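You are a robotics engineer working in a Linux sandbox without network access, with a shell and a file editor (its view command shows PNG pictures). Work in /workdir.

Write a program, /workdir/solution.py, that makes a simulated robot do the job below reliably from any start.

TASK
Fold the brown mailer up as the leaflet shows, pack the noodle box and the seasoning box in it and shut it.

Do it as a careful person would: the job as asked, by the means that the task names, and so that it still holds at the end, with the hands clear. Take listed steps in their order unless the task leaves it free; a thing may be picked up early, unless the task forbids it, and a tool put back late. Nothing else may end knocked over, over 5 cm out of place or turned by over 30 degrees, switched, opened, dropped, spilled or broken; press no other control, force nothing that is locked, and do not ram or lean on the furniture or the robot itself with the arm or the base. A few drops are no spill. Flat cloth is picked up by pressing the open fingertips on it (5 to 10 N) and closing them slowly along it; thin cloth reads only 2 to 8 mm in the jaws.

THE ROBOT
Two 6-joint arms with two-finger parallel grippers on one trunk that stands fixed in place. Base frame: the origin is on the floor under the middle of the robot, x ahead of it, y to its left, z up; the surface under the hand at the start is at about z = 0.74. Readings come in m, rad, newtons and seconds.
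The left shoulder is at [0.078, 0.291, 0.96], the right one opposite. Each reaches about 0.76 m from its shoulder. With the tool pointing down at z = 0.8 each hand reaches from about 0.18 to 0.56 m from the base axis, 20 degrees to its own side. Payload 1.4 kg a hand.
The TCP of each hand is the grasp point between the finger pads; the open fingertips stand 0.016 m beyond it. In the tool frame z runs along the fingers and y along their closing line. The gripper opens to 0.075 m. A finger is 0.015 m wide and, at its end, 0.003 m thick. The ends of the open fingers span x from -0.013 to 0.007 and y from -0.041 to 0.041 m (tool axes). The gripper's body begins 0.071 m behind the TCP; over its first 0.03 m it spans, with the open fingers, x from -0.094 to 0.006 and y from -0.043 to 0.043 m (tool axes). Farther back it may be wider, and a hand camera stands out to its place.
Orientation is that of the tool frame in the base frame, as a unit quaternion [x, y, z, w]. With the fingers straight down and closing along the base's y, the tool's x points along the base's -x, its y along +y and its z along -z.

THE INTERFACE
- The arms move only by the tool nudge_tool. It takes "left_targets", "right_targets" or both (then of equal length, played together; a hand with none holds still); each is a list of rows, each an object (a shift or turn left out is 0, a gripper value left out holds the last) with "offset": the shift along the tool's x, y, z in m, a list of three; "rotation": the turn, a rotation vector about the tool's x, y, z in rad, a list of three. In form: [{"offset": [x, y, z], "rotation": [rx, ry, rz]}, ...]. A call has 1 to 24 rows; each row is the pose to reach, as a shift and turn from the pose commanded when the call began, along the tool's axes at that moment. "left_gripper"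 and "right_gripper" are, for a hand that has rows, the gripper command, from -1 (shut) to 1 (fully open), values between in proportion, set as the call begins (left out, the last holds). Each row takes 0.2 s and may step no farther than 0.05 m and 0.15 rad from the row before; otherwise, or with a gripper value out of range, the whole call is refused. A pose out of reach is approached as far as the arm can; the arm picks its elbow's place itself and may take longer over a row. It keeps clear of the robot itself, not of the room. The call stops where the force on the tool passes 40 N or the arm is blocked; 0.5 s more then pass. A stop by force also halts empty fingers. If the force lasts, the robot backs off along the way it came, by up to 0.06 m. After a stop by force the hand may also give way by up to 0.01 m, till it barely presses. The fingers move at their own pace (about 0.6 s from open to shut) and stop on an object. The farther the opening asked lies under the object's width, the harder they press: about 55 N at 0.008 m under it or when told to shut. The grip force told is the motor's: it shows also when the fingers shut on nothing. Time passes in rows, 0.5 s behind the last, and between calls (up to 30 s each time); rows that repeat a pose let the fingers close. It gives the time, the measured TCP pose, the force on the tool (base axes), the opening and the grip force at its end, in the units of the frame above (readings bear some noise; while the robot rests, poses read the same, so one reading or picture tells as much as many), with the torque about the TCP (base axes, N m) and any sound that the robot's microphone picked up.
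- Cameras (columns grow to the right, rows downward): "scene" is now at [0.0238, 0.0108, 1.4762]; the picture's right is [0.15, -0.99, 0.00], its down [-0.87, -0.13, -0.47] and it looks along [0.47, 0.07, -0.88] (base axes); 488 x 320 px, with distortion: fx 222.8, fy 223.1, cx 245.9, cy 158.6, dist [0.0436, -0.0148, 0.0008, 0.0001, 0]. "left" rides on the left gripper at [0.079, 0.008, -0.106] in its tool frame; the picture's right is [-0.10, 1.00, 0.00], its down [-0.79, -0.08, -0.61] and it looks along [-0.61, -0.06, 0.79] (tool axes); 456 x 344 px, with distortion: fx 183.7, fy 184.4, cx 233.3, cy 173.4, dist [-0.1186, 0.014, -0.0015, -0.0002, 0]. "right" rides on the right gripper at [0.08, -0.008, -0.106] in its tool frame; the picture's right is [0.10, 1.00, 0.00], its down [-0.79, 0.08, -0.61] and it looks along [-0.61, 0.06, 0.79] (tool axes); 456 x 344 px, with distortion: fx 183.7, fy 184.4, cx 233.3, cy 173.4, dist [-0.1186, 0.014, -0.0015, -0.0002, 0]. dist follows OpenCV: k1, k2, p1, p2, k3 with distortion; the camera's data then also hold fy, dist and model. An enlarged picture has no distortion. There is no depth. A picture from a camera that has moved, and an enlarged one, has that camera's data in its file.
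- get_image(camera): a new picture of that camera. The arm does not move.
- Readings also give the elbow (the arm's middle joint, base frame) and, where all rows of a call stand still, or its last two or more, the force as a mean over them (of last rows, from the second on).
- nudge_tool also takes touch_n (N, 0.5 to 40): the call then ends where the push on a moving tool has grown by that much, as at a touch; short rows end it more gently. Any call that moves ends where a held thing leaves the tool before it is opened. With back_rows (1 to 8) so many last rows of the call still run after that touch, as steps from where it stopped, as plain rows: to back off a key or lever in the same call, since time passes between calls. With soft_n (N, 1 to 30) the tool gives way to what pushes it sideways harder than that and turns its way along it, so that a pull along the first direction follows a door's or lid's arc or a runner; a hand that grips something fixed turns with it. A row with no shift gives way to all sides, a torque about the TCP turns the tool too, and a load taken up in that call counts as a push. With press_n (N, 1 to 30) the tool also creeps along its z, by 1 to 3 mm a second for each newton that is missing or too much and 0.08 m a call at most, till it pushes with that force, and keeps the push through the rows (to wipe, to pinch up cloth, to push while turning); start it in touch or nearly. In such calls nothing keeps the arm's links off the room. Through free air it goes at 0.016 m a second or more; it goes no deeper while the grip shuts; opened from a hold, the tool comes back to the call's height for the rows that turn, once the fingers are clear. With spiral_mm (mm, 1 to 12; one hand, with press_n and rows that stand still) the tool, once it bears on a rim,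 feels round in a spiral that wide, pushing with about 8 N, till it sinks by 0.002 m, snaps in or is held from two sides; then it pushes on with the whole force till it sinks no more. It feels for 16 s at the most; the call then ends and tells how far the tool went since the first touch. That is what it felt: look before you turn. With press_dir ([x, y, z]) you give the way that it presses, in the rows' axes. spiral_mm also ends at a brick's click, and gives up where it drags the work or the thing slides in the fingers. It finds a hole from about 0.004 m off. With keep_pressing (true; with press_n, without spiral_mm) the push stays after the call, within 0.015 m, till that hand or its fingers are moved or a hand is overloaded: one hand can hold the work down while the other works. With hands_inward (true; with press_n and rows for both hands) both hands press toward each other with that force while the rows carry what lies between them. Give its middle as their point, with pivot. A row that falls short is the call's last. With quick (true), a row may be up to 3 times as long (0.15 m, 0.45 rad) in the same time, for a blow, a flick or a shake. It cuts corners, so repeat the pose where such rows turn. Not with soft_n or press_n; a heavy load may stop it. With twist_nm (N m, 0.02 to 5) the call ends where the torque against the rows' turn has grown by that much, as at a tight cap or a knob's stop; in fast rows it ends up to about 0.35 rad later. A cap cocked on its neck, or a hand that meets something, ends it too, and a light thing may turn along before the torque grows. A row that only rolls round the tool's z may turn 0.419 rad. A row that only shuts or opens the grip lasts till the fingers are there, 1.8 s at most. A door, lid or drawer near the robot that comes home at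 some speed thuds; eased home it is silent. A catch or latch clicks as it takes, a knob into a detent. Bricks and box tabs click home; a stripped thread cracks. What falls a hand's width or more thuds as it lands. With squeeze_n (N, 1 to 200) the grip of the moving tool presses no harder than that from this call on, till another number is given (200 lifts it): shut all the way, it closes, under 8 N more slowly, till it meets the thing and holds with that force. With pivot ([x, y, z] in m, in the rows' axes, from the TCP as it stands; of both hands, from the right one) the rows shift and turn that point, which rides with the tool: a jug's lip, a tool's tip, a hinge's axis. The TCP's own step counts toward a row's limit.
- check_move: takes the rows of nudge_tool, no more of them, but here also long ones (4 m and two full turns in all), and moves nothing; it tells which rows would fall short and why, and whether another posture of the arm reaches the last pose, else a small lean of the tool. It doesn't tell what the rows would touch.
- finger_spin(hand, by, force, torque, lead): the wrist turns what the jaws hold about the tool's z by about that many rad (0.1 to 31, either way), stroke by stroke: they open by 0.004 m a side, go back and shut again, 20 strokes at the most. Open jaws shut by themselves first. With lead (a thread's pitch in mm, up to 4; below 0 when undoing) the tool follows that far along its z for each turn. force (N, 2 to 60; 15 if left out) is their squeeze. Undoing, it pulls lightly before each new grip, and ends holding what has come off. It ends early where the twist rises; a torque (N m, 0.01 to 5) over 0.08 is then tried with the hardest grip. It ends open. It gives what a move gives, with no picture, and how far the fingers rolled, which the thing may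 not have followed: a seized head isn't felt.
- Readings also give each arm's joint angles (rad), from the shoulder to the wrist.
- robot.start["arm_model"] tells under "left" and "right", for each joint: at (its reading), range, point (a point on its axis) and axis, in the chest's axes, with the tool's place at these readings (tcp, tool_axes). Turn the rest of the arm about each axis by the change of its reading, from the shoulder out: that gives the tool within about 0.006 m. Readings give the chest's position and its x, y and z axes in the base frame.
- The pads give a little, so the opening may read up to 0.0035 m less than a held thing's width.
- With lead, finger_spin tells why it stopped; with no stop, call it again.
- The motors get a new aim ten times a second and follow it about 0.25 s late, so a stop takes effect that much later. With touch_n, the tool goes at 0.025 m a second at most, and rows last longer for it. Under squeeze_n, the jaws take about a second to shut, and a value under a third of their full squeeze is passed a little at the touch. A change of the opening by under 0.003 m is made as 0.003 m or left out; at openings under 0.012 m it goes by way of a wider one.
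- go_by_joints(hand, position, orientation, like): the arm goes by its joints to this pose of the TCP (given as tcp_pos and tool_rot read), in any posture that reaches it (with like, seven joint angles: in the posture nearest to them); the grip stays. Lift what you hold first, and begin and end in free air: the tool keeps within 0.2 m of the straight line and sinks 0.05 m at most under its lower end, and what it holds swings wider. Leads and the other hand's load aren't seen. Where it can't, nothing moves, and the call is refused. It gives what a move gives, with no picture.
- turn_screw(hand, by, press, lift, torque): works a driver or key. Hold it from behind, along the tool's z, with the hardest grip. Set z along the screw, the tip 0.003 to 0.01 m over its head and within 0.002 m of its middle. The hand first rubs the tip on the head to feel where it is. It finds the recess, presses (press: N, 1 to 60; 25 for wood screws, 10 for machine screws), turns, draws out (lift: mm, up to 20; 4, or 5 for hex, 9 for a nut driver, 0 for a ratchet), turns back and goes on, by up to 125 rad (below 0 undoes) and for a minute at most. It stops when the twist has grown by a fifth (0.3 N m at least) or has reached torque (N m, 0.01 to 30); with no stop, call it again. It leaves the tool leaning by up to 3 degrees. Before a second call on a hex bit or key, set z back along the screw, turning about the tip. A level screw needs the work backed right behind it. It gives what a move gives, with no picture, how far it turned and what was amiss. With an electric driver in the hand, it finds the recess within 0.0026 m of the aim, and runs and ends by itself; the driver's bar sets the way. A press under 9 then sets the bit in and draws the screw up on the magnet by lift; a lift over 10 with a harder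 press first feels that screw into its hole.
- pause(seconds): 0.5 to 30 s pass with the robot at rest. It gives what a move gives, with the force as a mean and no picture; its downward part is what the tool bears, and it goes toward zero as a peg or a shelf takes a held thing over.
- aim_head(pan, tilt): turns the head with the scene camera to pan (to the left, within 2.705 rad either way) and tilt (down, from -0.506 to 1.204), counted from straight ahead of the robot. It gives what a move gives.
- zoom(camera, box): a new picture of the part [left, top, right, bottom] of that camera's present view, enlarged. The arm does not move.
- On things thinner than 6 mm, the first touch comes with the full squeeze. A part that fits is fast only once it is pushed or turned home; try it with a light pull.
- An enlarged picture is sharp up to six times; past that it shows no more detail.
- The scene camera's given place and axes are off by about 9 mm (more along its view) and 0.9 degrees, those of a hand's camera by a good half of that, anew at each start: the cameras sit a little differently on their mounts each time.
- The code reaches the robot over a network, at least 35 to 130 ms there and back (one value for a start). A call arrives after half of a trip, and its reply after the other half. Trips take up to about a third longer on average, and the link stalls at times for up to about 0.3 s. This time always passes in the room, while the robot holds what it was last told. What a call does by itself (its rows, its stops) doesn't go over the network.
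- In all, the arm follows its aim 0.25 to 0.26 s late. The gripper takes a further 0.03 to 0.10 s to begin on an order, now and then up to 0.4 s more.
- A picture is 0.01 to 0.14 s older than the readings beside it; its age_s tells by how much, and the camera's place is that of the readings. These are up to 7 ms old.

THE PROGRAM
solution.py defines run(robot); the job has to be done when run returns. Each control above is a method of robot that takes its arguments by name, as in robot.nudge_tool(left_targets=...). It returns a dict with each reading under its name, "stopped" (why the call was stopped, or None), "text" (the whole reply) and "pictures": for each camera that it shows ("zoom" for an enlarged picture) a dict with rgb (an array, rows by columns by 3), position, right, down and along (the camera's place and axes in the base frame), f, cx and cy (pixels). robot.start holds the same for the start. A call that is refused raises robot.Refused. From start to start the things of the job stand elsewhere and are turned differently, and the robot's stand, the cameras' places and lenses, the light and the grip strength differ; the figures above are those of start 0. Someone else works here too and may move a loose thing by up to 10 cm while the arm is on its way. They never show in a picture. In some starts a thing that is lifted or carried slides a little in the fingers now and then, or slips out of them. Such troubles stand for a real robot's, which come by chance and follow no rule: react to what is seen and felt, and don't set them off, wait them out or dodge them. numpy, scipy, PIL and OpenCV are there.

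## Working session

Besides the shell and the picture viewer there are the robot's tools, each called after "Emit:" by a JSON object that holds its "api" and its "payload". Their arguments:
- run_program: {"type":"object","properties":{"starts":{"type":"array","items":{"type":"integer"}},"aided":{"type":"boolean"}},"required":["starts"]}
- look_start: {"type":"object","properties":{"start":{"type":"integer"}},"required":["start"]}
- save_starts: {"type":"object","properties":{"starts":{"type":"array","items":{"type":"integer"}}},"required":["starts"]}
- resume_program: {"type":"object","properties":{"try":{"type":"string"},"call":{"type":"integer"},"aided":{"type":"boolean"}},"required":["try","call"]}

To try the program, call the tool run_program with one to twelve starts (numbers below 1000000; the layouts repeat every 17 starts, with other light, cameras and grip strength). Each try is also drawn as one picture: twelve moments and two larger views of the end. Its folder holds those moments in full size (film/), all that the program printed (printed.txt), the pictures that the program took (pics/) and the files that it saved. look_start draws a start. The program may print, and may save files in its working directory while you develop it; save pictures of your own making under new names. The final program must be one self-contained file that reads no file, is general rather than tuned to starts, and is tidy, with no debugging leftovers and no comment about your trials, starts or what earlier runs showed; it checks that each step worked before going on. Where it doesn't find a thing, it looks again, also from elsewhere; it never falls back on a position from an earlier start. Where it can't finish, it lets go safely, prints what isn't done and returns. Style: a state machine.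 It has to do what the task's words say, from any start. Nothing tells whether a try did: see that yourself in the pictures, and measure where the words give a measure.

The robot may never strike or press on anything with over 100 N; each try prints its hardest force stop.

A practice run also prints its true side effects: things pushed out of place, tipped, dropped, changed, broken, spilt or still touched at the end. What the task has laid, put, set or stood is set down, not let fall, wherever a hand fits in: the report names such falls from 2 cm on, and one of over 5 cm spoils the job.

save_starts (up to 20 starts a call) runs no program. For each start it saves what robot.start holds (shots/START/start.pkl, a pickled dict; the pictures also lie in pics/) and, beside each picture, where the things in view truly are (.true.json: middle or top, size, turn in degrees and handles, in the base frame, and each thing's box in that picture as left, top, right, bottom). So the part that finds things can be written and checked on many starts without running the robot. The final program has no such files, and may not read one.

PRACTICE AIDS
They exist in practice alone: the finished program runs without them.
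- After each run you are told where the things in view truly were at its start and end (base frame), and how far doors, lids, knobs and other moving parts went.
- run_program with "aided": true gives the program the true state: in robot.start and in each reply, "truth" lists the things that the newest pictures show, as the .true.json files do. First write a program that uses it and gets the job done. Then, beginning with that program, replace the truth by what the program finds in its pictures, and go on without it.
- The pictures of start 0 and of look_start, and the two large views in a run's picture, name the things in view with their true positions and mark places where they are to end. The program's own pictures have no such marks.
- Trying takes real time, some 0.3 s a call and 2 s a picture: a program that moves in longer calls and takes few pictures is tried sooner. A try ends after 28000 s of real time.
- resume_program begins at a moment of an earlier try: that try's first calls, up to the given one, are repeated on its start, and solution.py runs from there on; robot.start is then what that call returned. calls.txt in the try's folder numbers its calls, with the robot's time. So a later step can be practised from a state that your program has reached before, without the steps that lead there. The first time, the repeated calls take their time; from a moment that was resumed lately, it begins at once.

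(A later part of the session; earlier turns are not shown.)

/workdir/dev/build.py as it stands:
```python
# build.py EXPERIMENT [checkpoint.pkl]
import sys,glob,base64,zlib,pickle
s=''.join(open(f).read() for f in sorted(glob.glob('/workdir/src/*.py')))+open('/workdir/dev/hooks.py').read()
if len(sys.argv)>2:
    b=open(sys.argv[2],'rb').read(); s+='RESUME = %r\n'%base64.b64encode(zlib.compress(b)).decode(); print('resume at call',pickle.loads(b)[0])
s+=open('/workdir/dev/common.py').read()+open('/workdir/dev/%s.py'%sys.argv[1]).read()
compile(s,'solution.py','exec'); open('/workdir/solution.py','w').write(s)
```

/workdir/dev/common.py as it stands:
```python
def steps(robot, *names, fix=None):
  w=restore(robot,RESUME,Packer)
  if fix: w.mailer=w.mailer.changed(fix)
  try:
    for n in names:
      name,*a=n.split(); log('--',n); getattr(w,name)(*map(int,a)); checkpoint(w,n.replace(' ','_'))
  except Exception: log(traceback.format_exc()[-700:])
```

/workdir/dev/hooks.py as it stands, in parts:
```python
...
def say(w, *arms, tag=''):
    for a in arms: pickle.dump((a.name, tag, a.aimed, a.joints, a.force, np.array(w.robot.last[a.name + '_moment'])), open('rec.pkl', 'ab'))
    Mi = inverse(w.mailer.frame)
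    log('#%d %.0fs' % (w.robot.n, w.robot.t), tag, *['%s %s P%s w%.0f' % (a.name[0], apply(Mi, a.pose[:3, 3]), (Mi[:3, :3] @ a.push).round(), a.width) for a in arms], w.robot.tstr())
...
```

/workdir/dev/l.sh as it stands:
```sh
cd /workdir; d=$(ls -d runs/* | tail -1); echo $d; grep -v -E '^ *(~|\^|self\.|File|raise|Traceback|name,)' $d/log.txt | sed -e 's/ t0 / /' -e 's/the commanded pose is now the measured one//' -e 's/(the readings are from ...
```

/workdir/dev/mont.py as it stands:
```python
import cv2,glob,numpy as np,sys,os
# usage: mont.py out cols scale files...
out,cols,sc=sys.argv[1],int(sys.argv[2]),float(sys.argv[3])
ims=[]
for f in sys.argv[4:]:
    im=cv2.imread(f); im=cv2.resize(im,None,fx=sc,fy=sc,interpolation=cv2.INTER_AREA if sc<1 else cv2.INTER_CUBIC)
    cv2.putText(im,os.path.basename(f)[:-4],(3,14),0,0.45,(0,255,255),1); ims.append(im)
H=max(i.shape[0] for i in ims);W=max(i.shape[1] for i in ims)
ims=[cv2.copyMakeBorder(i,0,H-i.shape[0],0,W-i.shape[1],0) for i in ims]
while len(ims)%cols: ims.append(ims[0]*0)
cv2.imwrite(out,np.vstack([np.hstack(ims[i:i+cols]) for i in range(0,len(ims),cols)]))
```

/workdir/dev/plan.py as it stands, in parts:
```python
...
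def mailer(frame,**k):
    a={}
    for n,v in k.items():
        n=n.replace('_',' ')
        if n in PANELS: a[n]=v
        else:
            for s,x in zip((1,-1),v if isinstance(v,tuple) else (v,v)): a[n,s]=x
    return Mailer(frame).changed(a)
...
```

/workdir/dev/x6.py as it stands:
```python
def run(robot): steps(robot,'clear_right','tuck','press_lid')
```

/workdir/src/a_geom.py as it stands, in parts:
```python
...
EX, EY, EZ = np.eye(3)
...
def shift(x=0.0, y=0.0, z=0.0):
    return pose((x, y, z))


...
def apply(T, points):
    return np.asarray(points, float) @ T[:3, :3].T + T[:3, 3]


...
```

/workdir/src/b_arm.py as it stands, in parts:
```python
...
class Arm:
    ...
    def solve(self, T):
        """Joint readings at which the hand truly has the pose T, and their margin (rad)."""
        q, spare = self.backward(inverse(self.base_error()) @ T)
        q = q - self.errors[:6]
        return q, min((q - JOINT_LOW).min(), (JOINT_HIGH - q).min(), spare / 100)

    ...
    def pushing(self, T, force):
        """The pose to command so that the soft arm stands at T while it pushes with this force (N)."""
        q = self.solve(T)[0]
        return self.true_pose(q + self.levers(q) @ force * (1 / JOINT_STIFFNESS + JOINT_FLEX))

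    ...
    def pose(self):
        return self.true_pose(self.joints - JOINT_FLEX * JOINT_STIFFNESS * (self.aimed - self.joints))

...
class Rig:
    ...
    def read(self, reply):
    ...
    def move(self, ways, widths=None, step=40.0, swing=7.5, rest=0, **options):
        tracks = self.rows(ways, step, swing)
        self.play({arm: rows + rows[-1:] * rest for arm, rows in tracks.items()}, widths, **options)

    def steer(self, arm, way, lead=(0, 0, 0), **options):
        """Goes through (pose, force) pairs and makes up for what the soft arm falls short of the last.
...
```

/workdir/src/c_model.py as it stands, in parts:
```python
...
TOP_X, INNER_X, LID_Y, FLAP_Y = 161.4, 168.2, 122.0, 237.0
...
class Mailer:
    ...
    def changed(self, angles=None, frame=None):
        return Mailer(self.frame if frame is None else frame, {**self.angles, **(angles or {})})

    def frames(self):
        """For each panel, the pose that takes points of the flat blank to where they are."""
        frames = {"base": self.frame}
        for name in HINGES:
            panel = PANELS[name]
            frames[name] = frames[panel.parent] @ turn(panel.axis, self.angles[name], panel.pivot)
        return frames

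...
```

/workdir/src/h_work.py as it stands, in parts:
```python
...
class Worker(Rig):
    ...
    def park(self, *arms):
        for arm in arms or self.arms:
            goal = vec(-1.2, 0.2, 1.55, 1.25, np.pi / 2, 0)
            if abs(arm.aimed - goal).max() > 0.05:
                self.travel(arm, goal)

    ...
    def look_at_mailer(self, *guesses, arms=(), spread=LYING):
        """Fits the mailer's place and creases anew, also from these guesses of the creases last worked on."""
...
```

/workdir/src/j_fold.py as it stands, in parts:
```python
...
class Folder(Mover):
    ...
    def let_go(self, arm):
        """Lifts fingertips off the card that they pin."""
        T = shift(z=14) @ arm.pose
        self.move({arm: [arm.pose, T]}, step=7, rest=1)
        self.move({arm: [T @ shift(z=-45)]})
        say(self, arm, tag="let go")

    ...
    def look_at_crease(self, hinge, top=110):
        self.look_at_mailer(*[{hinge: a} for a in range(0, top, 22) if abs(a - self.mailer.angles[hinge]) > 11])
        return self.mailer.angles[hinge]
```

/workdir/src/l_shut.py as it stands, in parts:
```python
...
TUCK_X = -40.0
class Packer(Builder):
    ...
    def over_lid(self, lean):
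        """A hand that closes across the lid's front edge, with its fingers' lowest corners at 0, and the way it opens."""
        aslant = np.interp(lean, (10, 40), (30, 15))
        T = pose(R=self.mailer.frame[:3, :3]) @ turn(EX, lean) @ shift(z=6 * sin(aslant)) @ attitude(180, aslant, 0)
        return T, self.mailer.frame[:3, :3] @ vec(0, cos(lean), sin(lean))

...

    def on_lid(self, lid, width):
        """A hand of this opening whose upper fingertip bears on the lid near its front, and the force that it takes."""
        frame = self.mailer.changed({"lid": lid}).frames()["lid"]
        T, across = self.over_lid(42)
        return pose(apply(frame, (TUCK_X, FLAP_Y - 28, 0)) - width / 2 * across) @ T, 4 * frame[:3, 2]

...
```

View /tmp/m1.png

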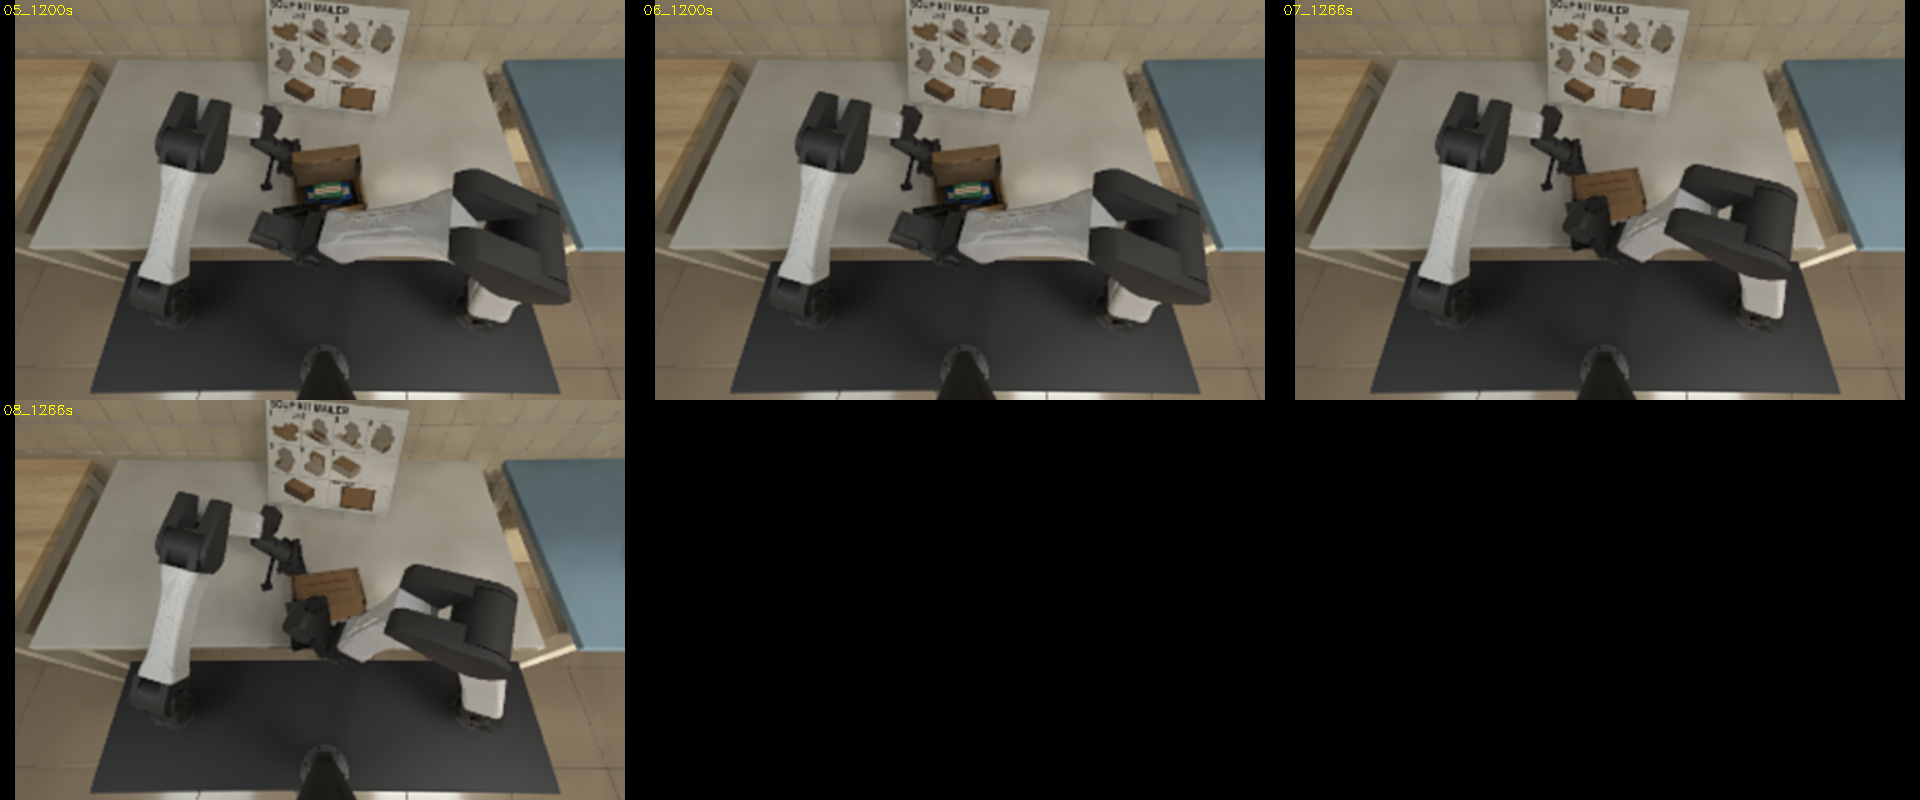

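```bash
cd /workdir && python3 dev/mont.py /tmp/m1.png 2 1.4 runs/054_start0/pics/647_zoom.png runs/054_start0/pics/648_right.png
```

```text
(no output)
```

View /tmp/m1.png

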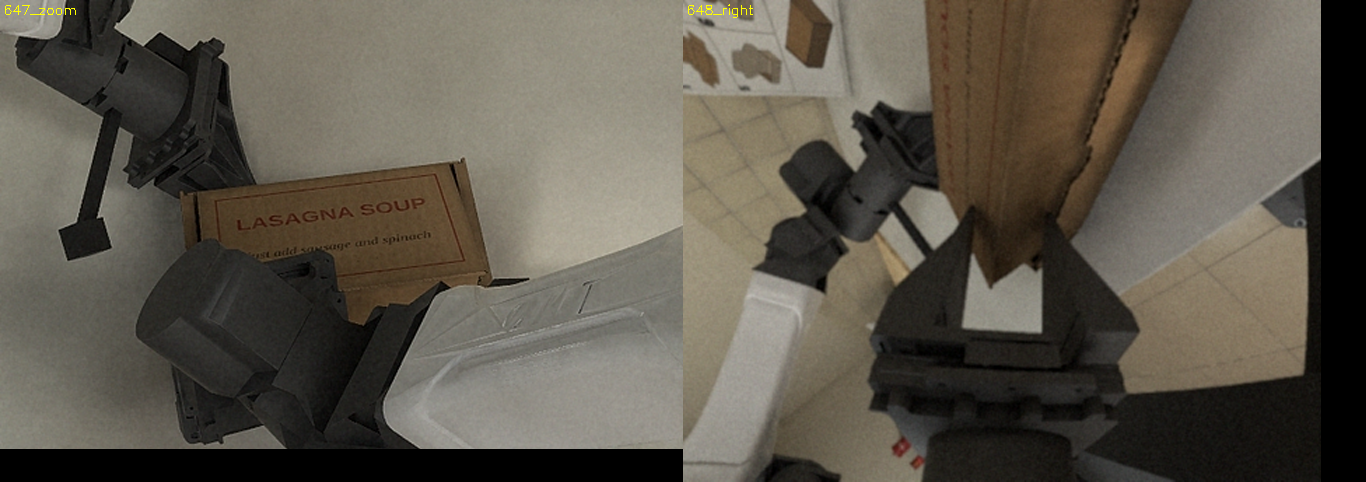

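```bash
cd /workdir && python3 - <<'E'
p='src/l_shut.py'; s=open(p).read()
old=s[s.index("    def on_lid"):]
new='''    def on_lid(self, lid, lean, width):
        """A hand of this opening whose upper fingertip bears on the lid near its front, and the force that it takes."""
        frame = self.mailer.changed({"lid": lid}).frames()["lid"]
        T, across = self.over_lid(lean)
        return pose(apply(frame, (TUCK_X, FLAP_Y - 28, 0)) - width / 2 * across) @ T, 4 * frame[:3, 2]

    def press_lid(self):
        arm, lead = self.right, self.lead
        for lid, lean, width in ((69, 26, 43), (72, 16, 54), (80, 16, 54), (89, 16, 54)):
            lead = self.steer(arm, [self.on_lid(lid, lean, width)], lead, widths={arm: width}, step=5, swing=4)
            say(self, arm, tag="lid %d" % lid)
        T = self.on_lid(90, 16, 54)[0]
        self.move({arm: [pose(lead) @ arm.pushing(T, -10 * EZ)]}, rest=1)
        self.read(self.robot.pause(seconds=20))
        say(self, arm, tag="pressed")
        self.move({arm: [T, shift(z=20) @ T]}, step=5)
        self.move({arm: [shift(z=70) @ T]})
        say(self, arm, tag="off")
        self.mailer = self.mailer.changed({"lid": 88, "flap": 92})
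        self.let_go(self.left)
        self.look_at_mailer({"lid": 50, "flap": 65}, {"lid": 70, "flap": 105})
        self.park()
        self.read(self.robot.pause(seconds=30))
        self.look_at_crease("lid")
'''
s=s.replace(old,new); open(p,'w').write(s)
E
echo "def run(robot): steps(robot,'press_lid')" > dev/x6.py; python3 dev/build.py x6 runs/054_start0/ck_tuck.pkl;python3 dev/dry.py v | sed 's/    r margin / /g; s/ gap /\//g'
```

```text
resume at call 574
-- press_lid
 48/35; 53/35; 53/35; 52/35; 52/35; 51/36; 56/35;    l margin 37/2;    l margin 37/39;    l margin 16/41; 16/40;calls 11 rows 76
```

Emit:
{"api": "resume_program", "payload": {"try": "054_start0", "call": 574, "aided": true}}

```text
start 0: the program ran to its end; ended at 1316 s after 20 calls; force stops 0; side effects: none; picture: runs/055_start0/film.png
truly, at the start (base frame, m): brown mailer middle [0.408, -0.043, 0.741], turned -27.0 degrees; noodle box middle [0.5, 0.472, 0.751], turned 47.0 degrees; brown mailer inside top [0.41, -0.039, 0.743], turned -27.0 degrees; seasoning box middle [0.326, -0.277, 0.749], turned 115.0 degrees; brown mailer front wall middle [0.367, -0.123, 0.741], turned to 0.0 degrees (shut 90.0, open 0.0); brown mailer left front ear middle [0.26, -0.066, 0.741], turned to -0.0 degrees (shut 90.0, open 0.0); brown mailer left outer wall middle [0.293, 0.017, 0.741], turned to -0.0 degrees (shut 90.0, open 0.0); brown mailer left back ear middle [0.342, 0.092, 0.741], turned to 0.0 degrees (shut 90.0, open 0.0); brown mailer left lid wing middle [0.393, 0.168, 0.741], turned to 0.0 degrees (shut 90.0, open 0.0); brown mailer left wall top middle [0.262, 0.033, 0.741], turned to -0.0 degrees (shut 90.0, open 0.0); brown mailer left inner wall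 middle [0.231, 0.049, 0.741], turned to -0.0 degrees (shut 90.0, open 0.0); brown mailer right front ear middle [0.475, -0.178, 0.741], turned to -0.0 degrees (shut 90.0, open 0.0); brown mailer back wall middle [0.45, 0.038, 0.741], turned to -0.0 degrees (shut 90.0, open 0.0); brown mailer right outer wall middle [0.524, -0.103, 0.741], turned to -0.0 degrees (shut 90.0, open 0.0); brown mailer lid middle [0.491, 0.117, 0.741], turned to -0.0 degrees (shut 90.0, open 0.0); brown mailer right wall top middle [0.554, -0.119, 0.741], turned to 0.0 degrees (shut 90.0, open 0.0)
truly, at the end (base frame, m): brown mailer middle [0.369, -0.01, 0.741], turned -81.0 degrees; seasoning box middle [0.381, -0.01, 0.774], turned -80.0 degrees
truly, parts that move: brown mailer front wall turns from 90 (shut) to 0 (open) degrees: 0 at the start, 0 to 90.2 on the way, 89.3 at the end; brown mailer left front ear turns from 90 (shut) to 0 (open) degrees: -0 at the start, -0 to -0 on the way, -0 at the end; brown mailer left outer wall turns from 90 (shut) to 0 (open) degrees: -0 at the start, -0 to 89.6 on the way, 89.6 at the end; brown mailer left back ear turns from 90 (shut) to 0 (open) degrees: 0 at the start, 0 to 0 on the way, 0 at the end; brown mailer left lid wing turns from 90 (shut) to 0 (open) degrees: 0 at the start, 0 to 93.8 on the way, 93.8 at the end; brown mailer left wall top turns from 90 (shut) to 0 (open) degrees: -0 at the start, -0 to 90.6 on the way, 90.5 at the end; brown mailer left inner wall turns from 90 (shut) to 0 (open) degrees: -0 at the start, -0 to 88.9 on the way, 88.9 at the end; brown mailer right front ear turns from 90 (shut) to 0 (open) degrees: -0 at the start, -0 to 89.5 on the way, 89.5 at the end
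```

```bash
cd /workdir && bash dev/l.sh 'zz' | tail -70
```

```text
runs/055_start0
-- press_lid
#576 1238s lid 69 r [-41.5 -45.8 85.9] P[0 -1 -5] w44 M[372, -9, 741] y-81.0 Lw=94 Lid=70 Rw=92 T=103
#578 1241s lid 72 r [-39.8 -55.2 83.3] P[1 -3 -2] w54 M[370, -10, 741] y-81.0 Lw=94 Lid=73 Rw=92 T=102
#581 1244s lid 80 r [-38.3 -59.1 70.5] P[0 -1 -1] w54 M[369, -10, 741] y-81.0 Lw=94 Lid=82 Rw=92 T=97
#583 1247s lid 89 r [-39 -57.8 57.4] P[-0 -0 -2] w54 M[369, -10, 741] y-81.0 Lw=94 Lid=90 Rw=92 T=89
#585 1268s pressed r [-39.2 -57.2 55.7] P[1 -1 -6] w54 M[369, -10, 741] y-81.0 Lw=94 Lid=91 Rw=92 T=88
#587 1272s off r [-46.8 -51.9 131 ] P[2 -2 2] w54 M[369, -10, 741] y-81.0 Lw=94 Lid=91 Rw=92 T=88
#589 1275s let go l [-73.7 80.2 42 ] P[-0 -1 1] w0 M[369, -10, 741] y-81.0 Lw=94 Lid=91 Rw=92 T=88
 look#590 0.83 n149 off[3 -2] 0.2 Lid=88/91 T=92/88 Ro=93/90 Rt=84/89 Lo=86/90 Lt=86/90
 look#594 0.81 n284 off[4 -3] 0.1 Lid=85/91 T=92/88 Ro=94/90 Rt=84/89 Lo=92/90 Lt=86/90
== checkpoint press_lid call 594 t 1315 M[369, -10, 741] y-81.0 
```

```bash
cd /workdir && ls runs | tail -3 && cat src/l_shut.py src/f_calib.py
```

```text
053_start0
054_start0
055_start0


# ---------------------------------------------------------------- packing and shutting

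TUCK_X = -40.0


class Packer(Builder):

    def pack(self, name):
        """Sets a box into the mailer: the noodle box on the base, the seasoning box on the noodle box."""
        box = self.look_at_box(name)
        arm = self.left if box.frame[1, 3] > 0 else self.right
        room = self.room(arm, but=[name])
        grasps = [g for g in self.grasps(box.frame)[:2]
                  if self.can_reach(arm, [box.frame @ g, shift(z=45) @ box.frame @ g], FULL_WIDTH, room, gap=-3)]
        if not grasps or not self.take_box(arm, name, grasps[0]):
            raise Trouble("the %s is not in the fingers" % name)
        grasp = grasps[0]
        del self.boxes[name]
        arm.load = [Solid(apply(inverse(box.frame @ grasp), box.points((2, 2, 2))))]
        self.move({arm: [shift(z=25) @ box.frame @ grasp]}, step=15)
        spot = vec(0, 13, CARD)
        if name == "seasoning box":
            spot = apply(inverse(self.mailer.frame) @ self.boxes["noodle box"].frame, BOX_SIZES["noodle box"][2] * EZ)
        tipped = turn(EX, 14, (0, -box.size[1] / 2, 0))

        def over(height):
            return self.mailer.frame @ shift(*spot[:2], height) @ tipped @ hand(grasp[:3, 3], -EZ, -arm.side * EX)

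        self.travel(arm, shift(x=-15) @ over(85), keep=12)
        self.look_at_mailer()
        lead = self.steer(arm, [(over(76), 0 * EZ)], step=15)
        say(self, arm, tag="over")
        lead = self.steer(arm, [(over(spot[2] + 8), 0 * EZ)], lead, step=15)
        say(self, arm, tag="low")
        self.move({arm: [pose(lead) @ over(spot[2] - 3)]}, step=4, rest=1)
        say(self, arm, tag="down")
        arm.load = []
        self.grip({arm: box.size[1] + 4})
        self.grip({arm: box.size[1] + 12})
        say(self, arm, tag="opened")
        self.move({arm: [over(spot[2]) @ shift(z=-25), over(spot[2] + 10) @ shift(z=-60)]}, step=15)
        self.park(arm)
        self.look_at_mailer()
        seen = find_box(name, self.scene(apply(self.mailer.frame, block((-90, 90), (-58, 58), (0, 50)))), self.white,
                        TABLE + spot[2])
        log("packed", seen and (inverse(self.mailer.frame) @ seen.frame)[:3, 3], seen and yaw_of(seen.frame), self.robot.tstr())
        if seen is None:
            raise Trouble("the %s is not to be seen in the mailer" % name)
        self.boxes[name] = seen

    def pack_noodles(self):
        self.pack("noodle box")

    def pack_seasoning(self):
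        self.pack("seasoning box")

    def fold_wing(self, side):
        """One finger pushes a wing round while the other gets behind the lid; then the jaws close on both."""
        worker, hinge = self.arm_toward(side * EX), ("wing", side)
        self.hold_front(side, 14)
        give = ramp((-14, 0), (15, 9), (90, 0))

        def at(angle, width):
            T, normal = self.bearing({hinge: angle, "lid": give(angle)}, hinge, (side * (WING_X + 32), 160), attitude(174, 69, 354, side))
            return pose((width / 2 + 1.5) * self.mailer.frame[:3, 1]) @ T, normal * np.interp(angle, (0, 30, 100, 125), (0, 3, 3, 0))

        rest, goal = self.look_at_crease(hinge), 152
        for _ in range(3):
            if rest >= 86:
                break
            self.travel(worker, at(rest - 14, 52)[0] @ shift(z=-40), 52, keep=8)
            lead = self.steer(worker, [at(a, 52) for a in np.linspace(rest - 14, 103, 12)], step=12)
            say(self, worker, tag="round")
            for angle in (113, 125, 138, goal):
                width = 32 * sin(angle) + CARD + max(0, 130 - angle) / 2
                lead = self.steer(worker, [at(angle, width)], lead, widths={worker: width}, step=6)
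                say(self, worker, tag="wing %d w%.0f" % (angle, width))
            self.read(self.robot.pause(seconds=10))
            say(self, worker, tag="held")
            self.move({worker: [at(120, 52)[0], at(100, 52)[0], at(75, 52)[0], at(75, 52)[0] @ shift(z=-50)]}, {worker: 52}, step=12)
            self.mailer = self.mailer.changed({hinge: set_angle(goal)})
            rest = self.look_at_crease(hinge)
            goal += min(90 - rest, 8)
        self.park(worker)
        self.unhold(side)

    def on_flap_edge(self, lid, flap):
        """A nearly level hand that lies with a finger's flank on the tuck flap's edge, and the force that it takes."""
        frames = self.mailer.changed({"lid": lid, "flap": flap}).frames()
        R = pose(R=self.mailer.frame[:3, :3]) @ attitude(92, 76, 2)
        up = R[:3, 1] * np.sign(R[2, 1])
        at = apply(frames["flap"], (TUCK_X, 293.6, CARD / 2)) + 14 * R[:3, 2] + (4.5 + max(0, lid + flap - 100) / 4) * up
        return pose(at) @ R, -frames["lid"][:3, 1] * np.clip(flap - self.mailer.angles["flap"], 0, 25) / (7 * sin(flap))

    def over_lid(self, lean):
        """A hand that closes across the lid's front edge, with its fingers' lowest corners at 0, and the way it opens."""
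        aslant = np.interp(lean, (10, 40), (30, 15))
        T = pose(R=self.mailer.frame[:3, :3]) @ turn(EX, lean) @ shift(z=6 * sin(aslant)) @ attitude(180, aslant, 0)
        return T, self.mailer.frame[:3, :3] @ vec(0, cos(lean), sin(lean))

    def astride_lid(self, lid, flap, lean, width=None):
        """An open hand with a fingertip on the tuck flap, the force that it takes and the opening that meets the lid."""
        frames = self.mailer.changed({"lid": lid, "flap": flap}).frames()
        T, across = self.over_lid(lean)
        tip, normal = apply(frames["flap"], (TUCK_X, FLAP_Y + 36, 0)), frames["lid"][:3, 2]
        force = frames["flap"][:3, 2] * 4 * np.clip((flap - self.mailer.angles["flap"]) / 45, 0, 1)
        if width is None:
            width = (apply(frames["lid"], (0, FLAP_Y, 0)) - tip) @ normal / (across @ normal)
            force = force + 3 * normal
        return pose(tip + width / 2 * across) @ T, force, width

    def block_back(self):
        turned = self.mailer.frame @ attitude(195, 49, 275, -1)
        back = self.mailer.frame[:3, 1]
        T = touching(apply(self.mailer.frame, (TUCK_X, WALL_Y + CARD / 2, 3)), -back, turned)
        self.approach(self.left, pose(22 * back + 35 * EZ) @ T, 0)
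        T = touching(apply(self.mailer.frame, (TUCK_X, WALL_Y + CARD / 2, 3)), -back, turned)
        lead = self.steer(self.left, [(pose(12 * back + 8 * EZ) @ T, 0 * EZ), (pose(5 * EZ - back) @ T, -back)], step=10)
        self.move({self.left: [pose(lead) @ self.left.pushing(pose(-back - 1 * EZ) @ T, -10 * EZ - back)]}, step=5, rest=1)
        say(self, self.left, tag="block")
        self.look_at_mailer()

    def fold_flap(self):
        """Presses on the tuck flap's edge, so that it folds while the lid stays up."""
        arm, lid, flap = self.right, self.mailer.angles["lid"], self.mailer.angles["flap"]
        T = self.on_flap_edge(lid, flap)[0]
        self.travel(arm, shift(z=25) @ T, 0, keep=12)
        lead = self.steer(arm, [(shift(z=7) @ T, 0 * EZ)], step=8)
        for flaps in np.linspace(flap, 102, 9).reshape(3, 3):
            lead = self.steer(arm, [self.on_flap_edge(lid + (f - flap) / 10, f) for f in flaps], lead, step=8)
            say(self, arm, tag="flap %d lead %s" % (flaps[-1], lead.round()))
        self.read(self.robot.pause(seconds=5))
        self.move({arm: [self.on_flap_edge(lid + 4, f)[0] for f in (85, 70, 55, 40)] + [shift(z=30) @ T]}, step=12)
        self.mailer = self.mailer.changed({"flap": 58})
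        self.park(arm)
        self.look_at_crease("flap")

    def tuck(self):
        arm, lid, flap = self.right, self.mailer.angles["lid"], self.mailer.angles["flap"]
        T = self.astride_lid(lid, flap, 8, 60)[0]
        self.travel(arm, shift(z=30) @ T, 60, keep=10)
        lead = self.steer(arm, [(shift(z=8) @ T, 0 * EZ)], step=8)
        lead = self.steer(arm, [self.astride_lid(lid + (f - flap) / 7, f, 6, 60)[:2] for f in np.linspace(flap, 106, 5)], lead, step=8)
        say(self, arm, tag="down lead %s" % lead.round())
        for keys in (((14, 110, 4),), ((22, 112, 9), (30, 113, 15)), ((40, 113, 23), (50, 113, 31)), ((59, 113, 38), (68, 112, 42))):
            way = [self.astride_lid(*key) for key in keys]
            lead = self.steer(arm, [key[:2] for key in way], lead, widths={arm: way[-1][2]}, step=6, swing=4)
            say(self, arm, tag="tuck %s w%.0f lead %s" % (keys[-1][:2], way[-1][2], lead.round()))
        self.scene(self.mailer.corners())
        self.hand_picture(arm)
        self.lead = lead

    def clear_right(self):
        self.move({self.right: [self.right.pose @ shift(z=-70)]})
        self.mailer = self.mailer.changed({"flap": 62})
        self.park(self.right)
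        self.look_at_crease("flap")

    def on_lid(self, lid, lean, width):
        """A hand of this opening whose upper fingertip bears on the lid near its front, and the force that it takes."""
        frame = self.mailer.changed({"lid": lid}).frames()["lid"]
        T, across = self.over_lid(lean)
        return pose(apply(frame, (TUCK_X, FLAP_Y - 28, 0)) - width / 2 * across) @ T, 4 * frame[:3, 2]

    def press_lid(self):
        arm, lead = self.right, self.lead
        for lid, lean, width in ((69, 26, 43), (72, 16, 54), (80, 16, 54), (89, 16, 54)):
            lead = self.steer(arm, [self.on_lid(lid, lean, width)], lead, widths={arm: width}, step=5, swing=4)
            say(self, arm, tag="lid %d" % lid)
        T = self.on_lid(90, 16, 54)[0]
        self.move({arm: [pose(lead) @ arm.pushing(T, -10 * EZ)]}, rest=1)
        self.read(self.robot.pause(seconds=20))
        say(self, arm, tag="pressed")
        self.move({arm: [T, shift(z=20) @ T]}, step=5)
        self.move({arm: [shift(z=70) @ T]})
        say(self, arm, tag="off")
        self.mailer = self.mailer.changed({"lid": 88, "flap": 92})
        self.let_go(self.left)
        self.look_at_mailer({"lid": 50, "flap": 65}, {"lid": 70, "flap": 105})
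        self.park()
        self.read(self.robot.pause(seconds=30))
        self.look_at_crease("lid")

# ---------------------------------------------------------------- calibration

ARM_SPREAD = np.r_[np.radians([1.5, 1.5, 1.5, 4, 4, 4]), [8] * 3, np.radians([0.6] * 3), [5] * 3, np.radians([0.5] * 3)]
FINGER_ENDS = vec((3.6, 40, -2), (3.6, -40, -2))
HEAD_SPREAD = np.r_[[9] * 3, np.radians([0.9] * 3)]


class Sighting:
    """The flat blank as one picture shows it. `source` is an arm's joints or the head's pose."""

    def __init__(self, arm, source, picture, fit, session):
        self.arm, self.source, self.session = arm, source, session
        self.seen = inverse(fit.mailer.frame) @ picture.eye
        noise = np.linalg.inv(fit.information[:6, :6] + np.diag(np.r_[[1e-4] * 3, [1.0] * 3]))
        if arm:
            noise += np.diag(np.r_[[0.5] * 3, [0.002] * 3] ** 2)
        self.weight = np.linalg.cholesky(np.linalg.inv(noise)).T


def finger_ends(arm, pictures):
    """Directions (x/z, y/z) in which the hand's camera sees the ends of its open fingers."""
    lens = pictures[0]
    red = np.percentile([p.rgb[..., 0] for p in pictures], 60, axis=0).astype(np.float32)
    ends = []
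    for pixel in lens.project(apply(lens.eye @ inverse(arm.mount), FINGER_ENDS))[0]:
        u, v = pixel.round().astype(int) - 24
        patch = cv2.resize(red[v:v + 48, u:u + 48], None, fx=4, fy=4, interpolation=cv2.INTER_CUBIC)
        dark = patch < (np.percentile(patch, 3) + np.median(patch[:96])) / 2
        _, labels, stats, _ = cv2.connectedComponentsWithStats(dark.astype(np.uint8))
        rows, columns = np.nonzero(labels == 1 + stats[1:, cv2.CC_STAT_AREA].argmax())
        end = rows < rows.min() + 16
        ray = lens.rays(vec(u, v) + (vec(columns[end].mean(), rows[end].mean()) - 1.5) / 4)[0] @ lens.eye[:3, :3]
        ends.append(ray[:2] / ray[2])
    return np.array(ends)


def calibrate(arms, head_error, sightings, frames):
    """Fits the arms' errors, the head camera's error and the blank's places to the sightings."""
    spread = np.r_[ARM_SPREAD, ARM_SPREAD, HEAD_SPREAD]

    def misses(x):
        found = [x[:42] / spread]
        for arm, errors in zip(arms, (x[:18], x[18:36])):
            ends = apply(inverse(arm.mount @ twist(errors[12:])), FINGER_ENDS)
            if arm.ends is not None:
                found.append(np.arcsinh((ends[:, :2] / ends[:, 2:] - arm.ends).ravel() / 0.004) * 3)
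        for s in sightings:
            if s.arm:
                eye = s.arm.camera_pose(s.source, x[:18] if s.arm is arms[0] else x[18:36])
            else:
                eye = s.source @ twist(x[36:42])
            miss = s.weight @ untwist(s.seen @ inverse(eye) @ placed(*x[42 + 3 * s.session:][:3]))
            found.append(miss / (1 + miss @ miss / 100) ** 0.35)
        return np.concatenate(found)

    start = np.r_[arms[0].errors, arms[1].errors, head_error, np.ravel([(*T[:2, 3], yaw_of(T)) for T in frames])]
    x = least_squares(misses, start, x_scale=np.r_[spread, [5, 5, 1] * len(frames)], ftol=1e-4, max_nfev=25).x
    arms[0].errors, arms[1].errors = x[:18], x[18:36]
    return x[36:42], [placed(*v) for v in x[42:].reshape(-1, 3)], misses(x)[42:]
```

View /workdir/runs/055_start0/film.png

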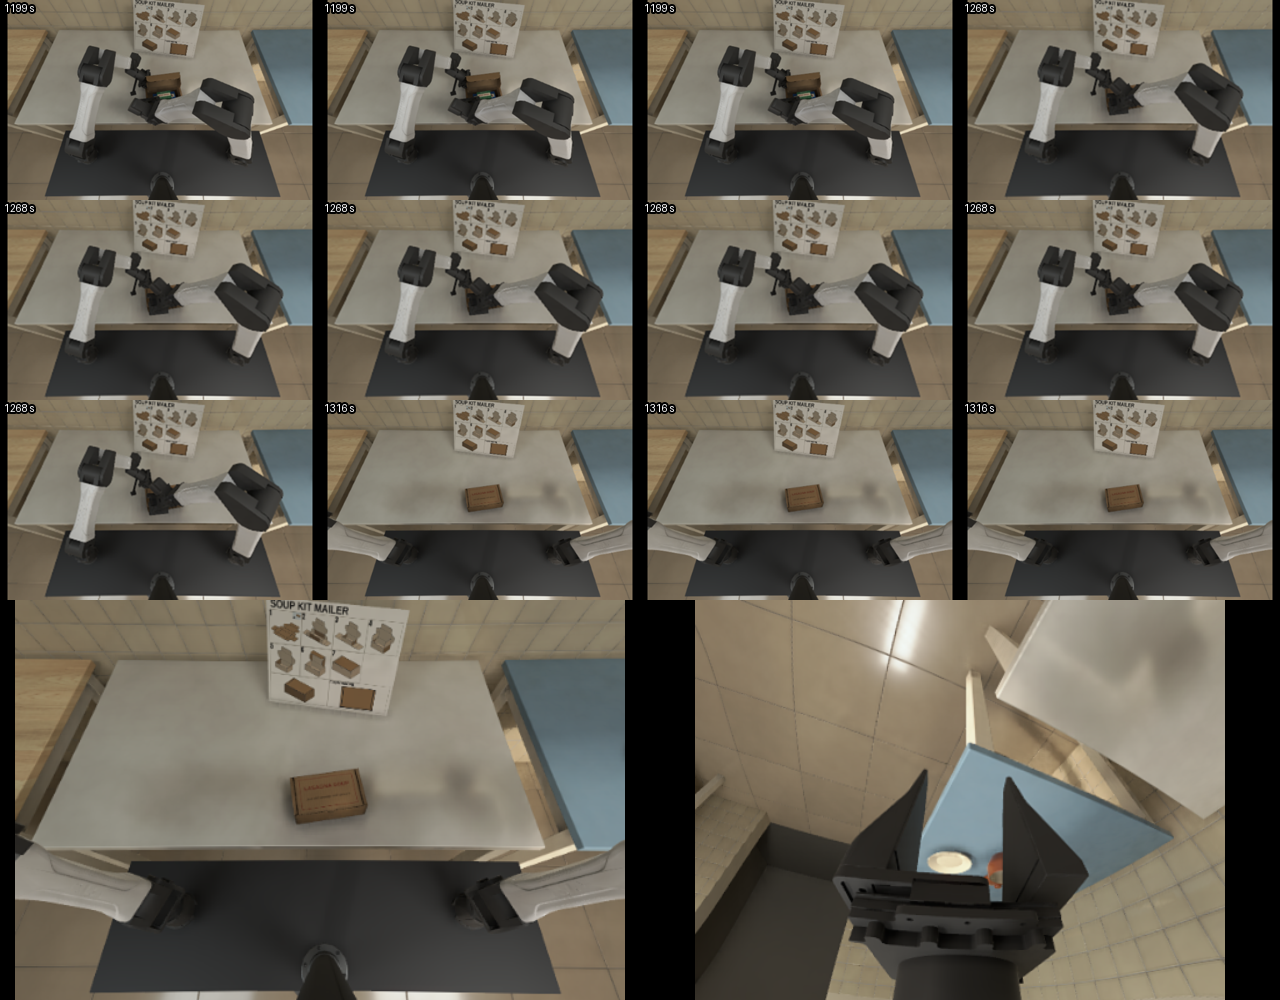

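```bash
cd /workdir && ls && wc -l src/* dev/*.py
```

```text
dev
log.txt
pics
runs
shots
solution.py
src
start0
   114 src/a_geom.py
   240 src/b_arm.py
   133 src/c_model.py
   151 src/d_body.py
   162 src/e_vision.py
    61 src/f_calib.py
   120 src/g_survey.py
   175 src/h_work.py
   167 src/i_place.py
   158 src/j_fold.py
   247 src/k_steps.py
   184 src/l_shut.py
     7 dev/build.py
    20 dev/cal.py
     7 dev/common.py
    27 dev/dry.py
    17 dev/e1.py
    28 dev/e2.py
    19 dev/e3.py
    17 dev/e4.py
    27 dev/ex.py
    52 dev/fit0.py
    34 dev/fit1.py
    65 dev/hooks.py
    24 dev/kin.py
    55 dev/lib0.py
    18 dev/lk.py
    30 dev/load.py
    27 dev/mock.py
    11 dev/mont.py
    48 dev/plan.py
    15 dev/x1.py
    17 dev/x2.py
    31 dev/x3.py
     1 dev/x4.py
    17 dev/x5.py
     1 dev/x6.py
    14 dev/x7.py
  2541 total
```

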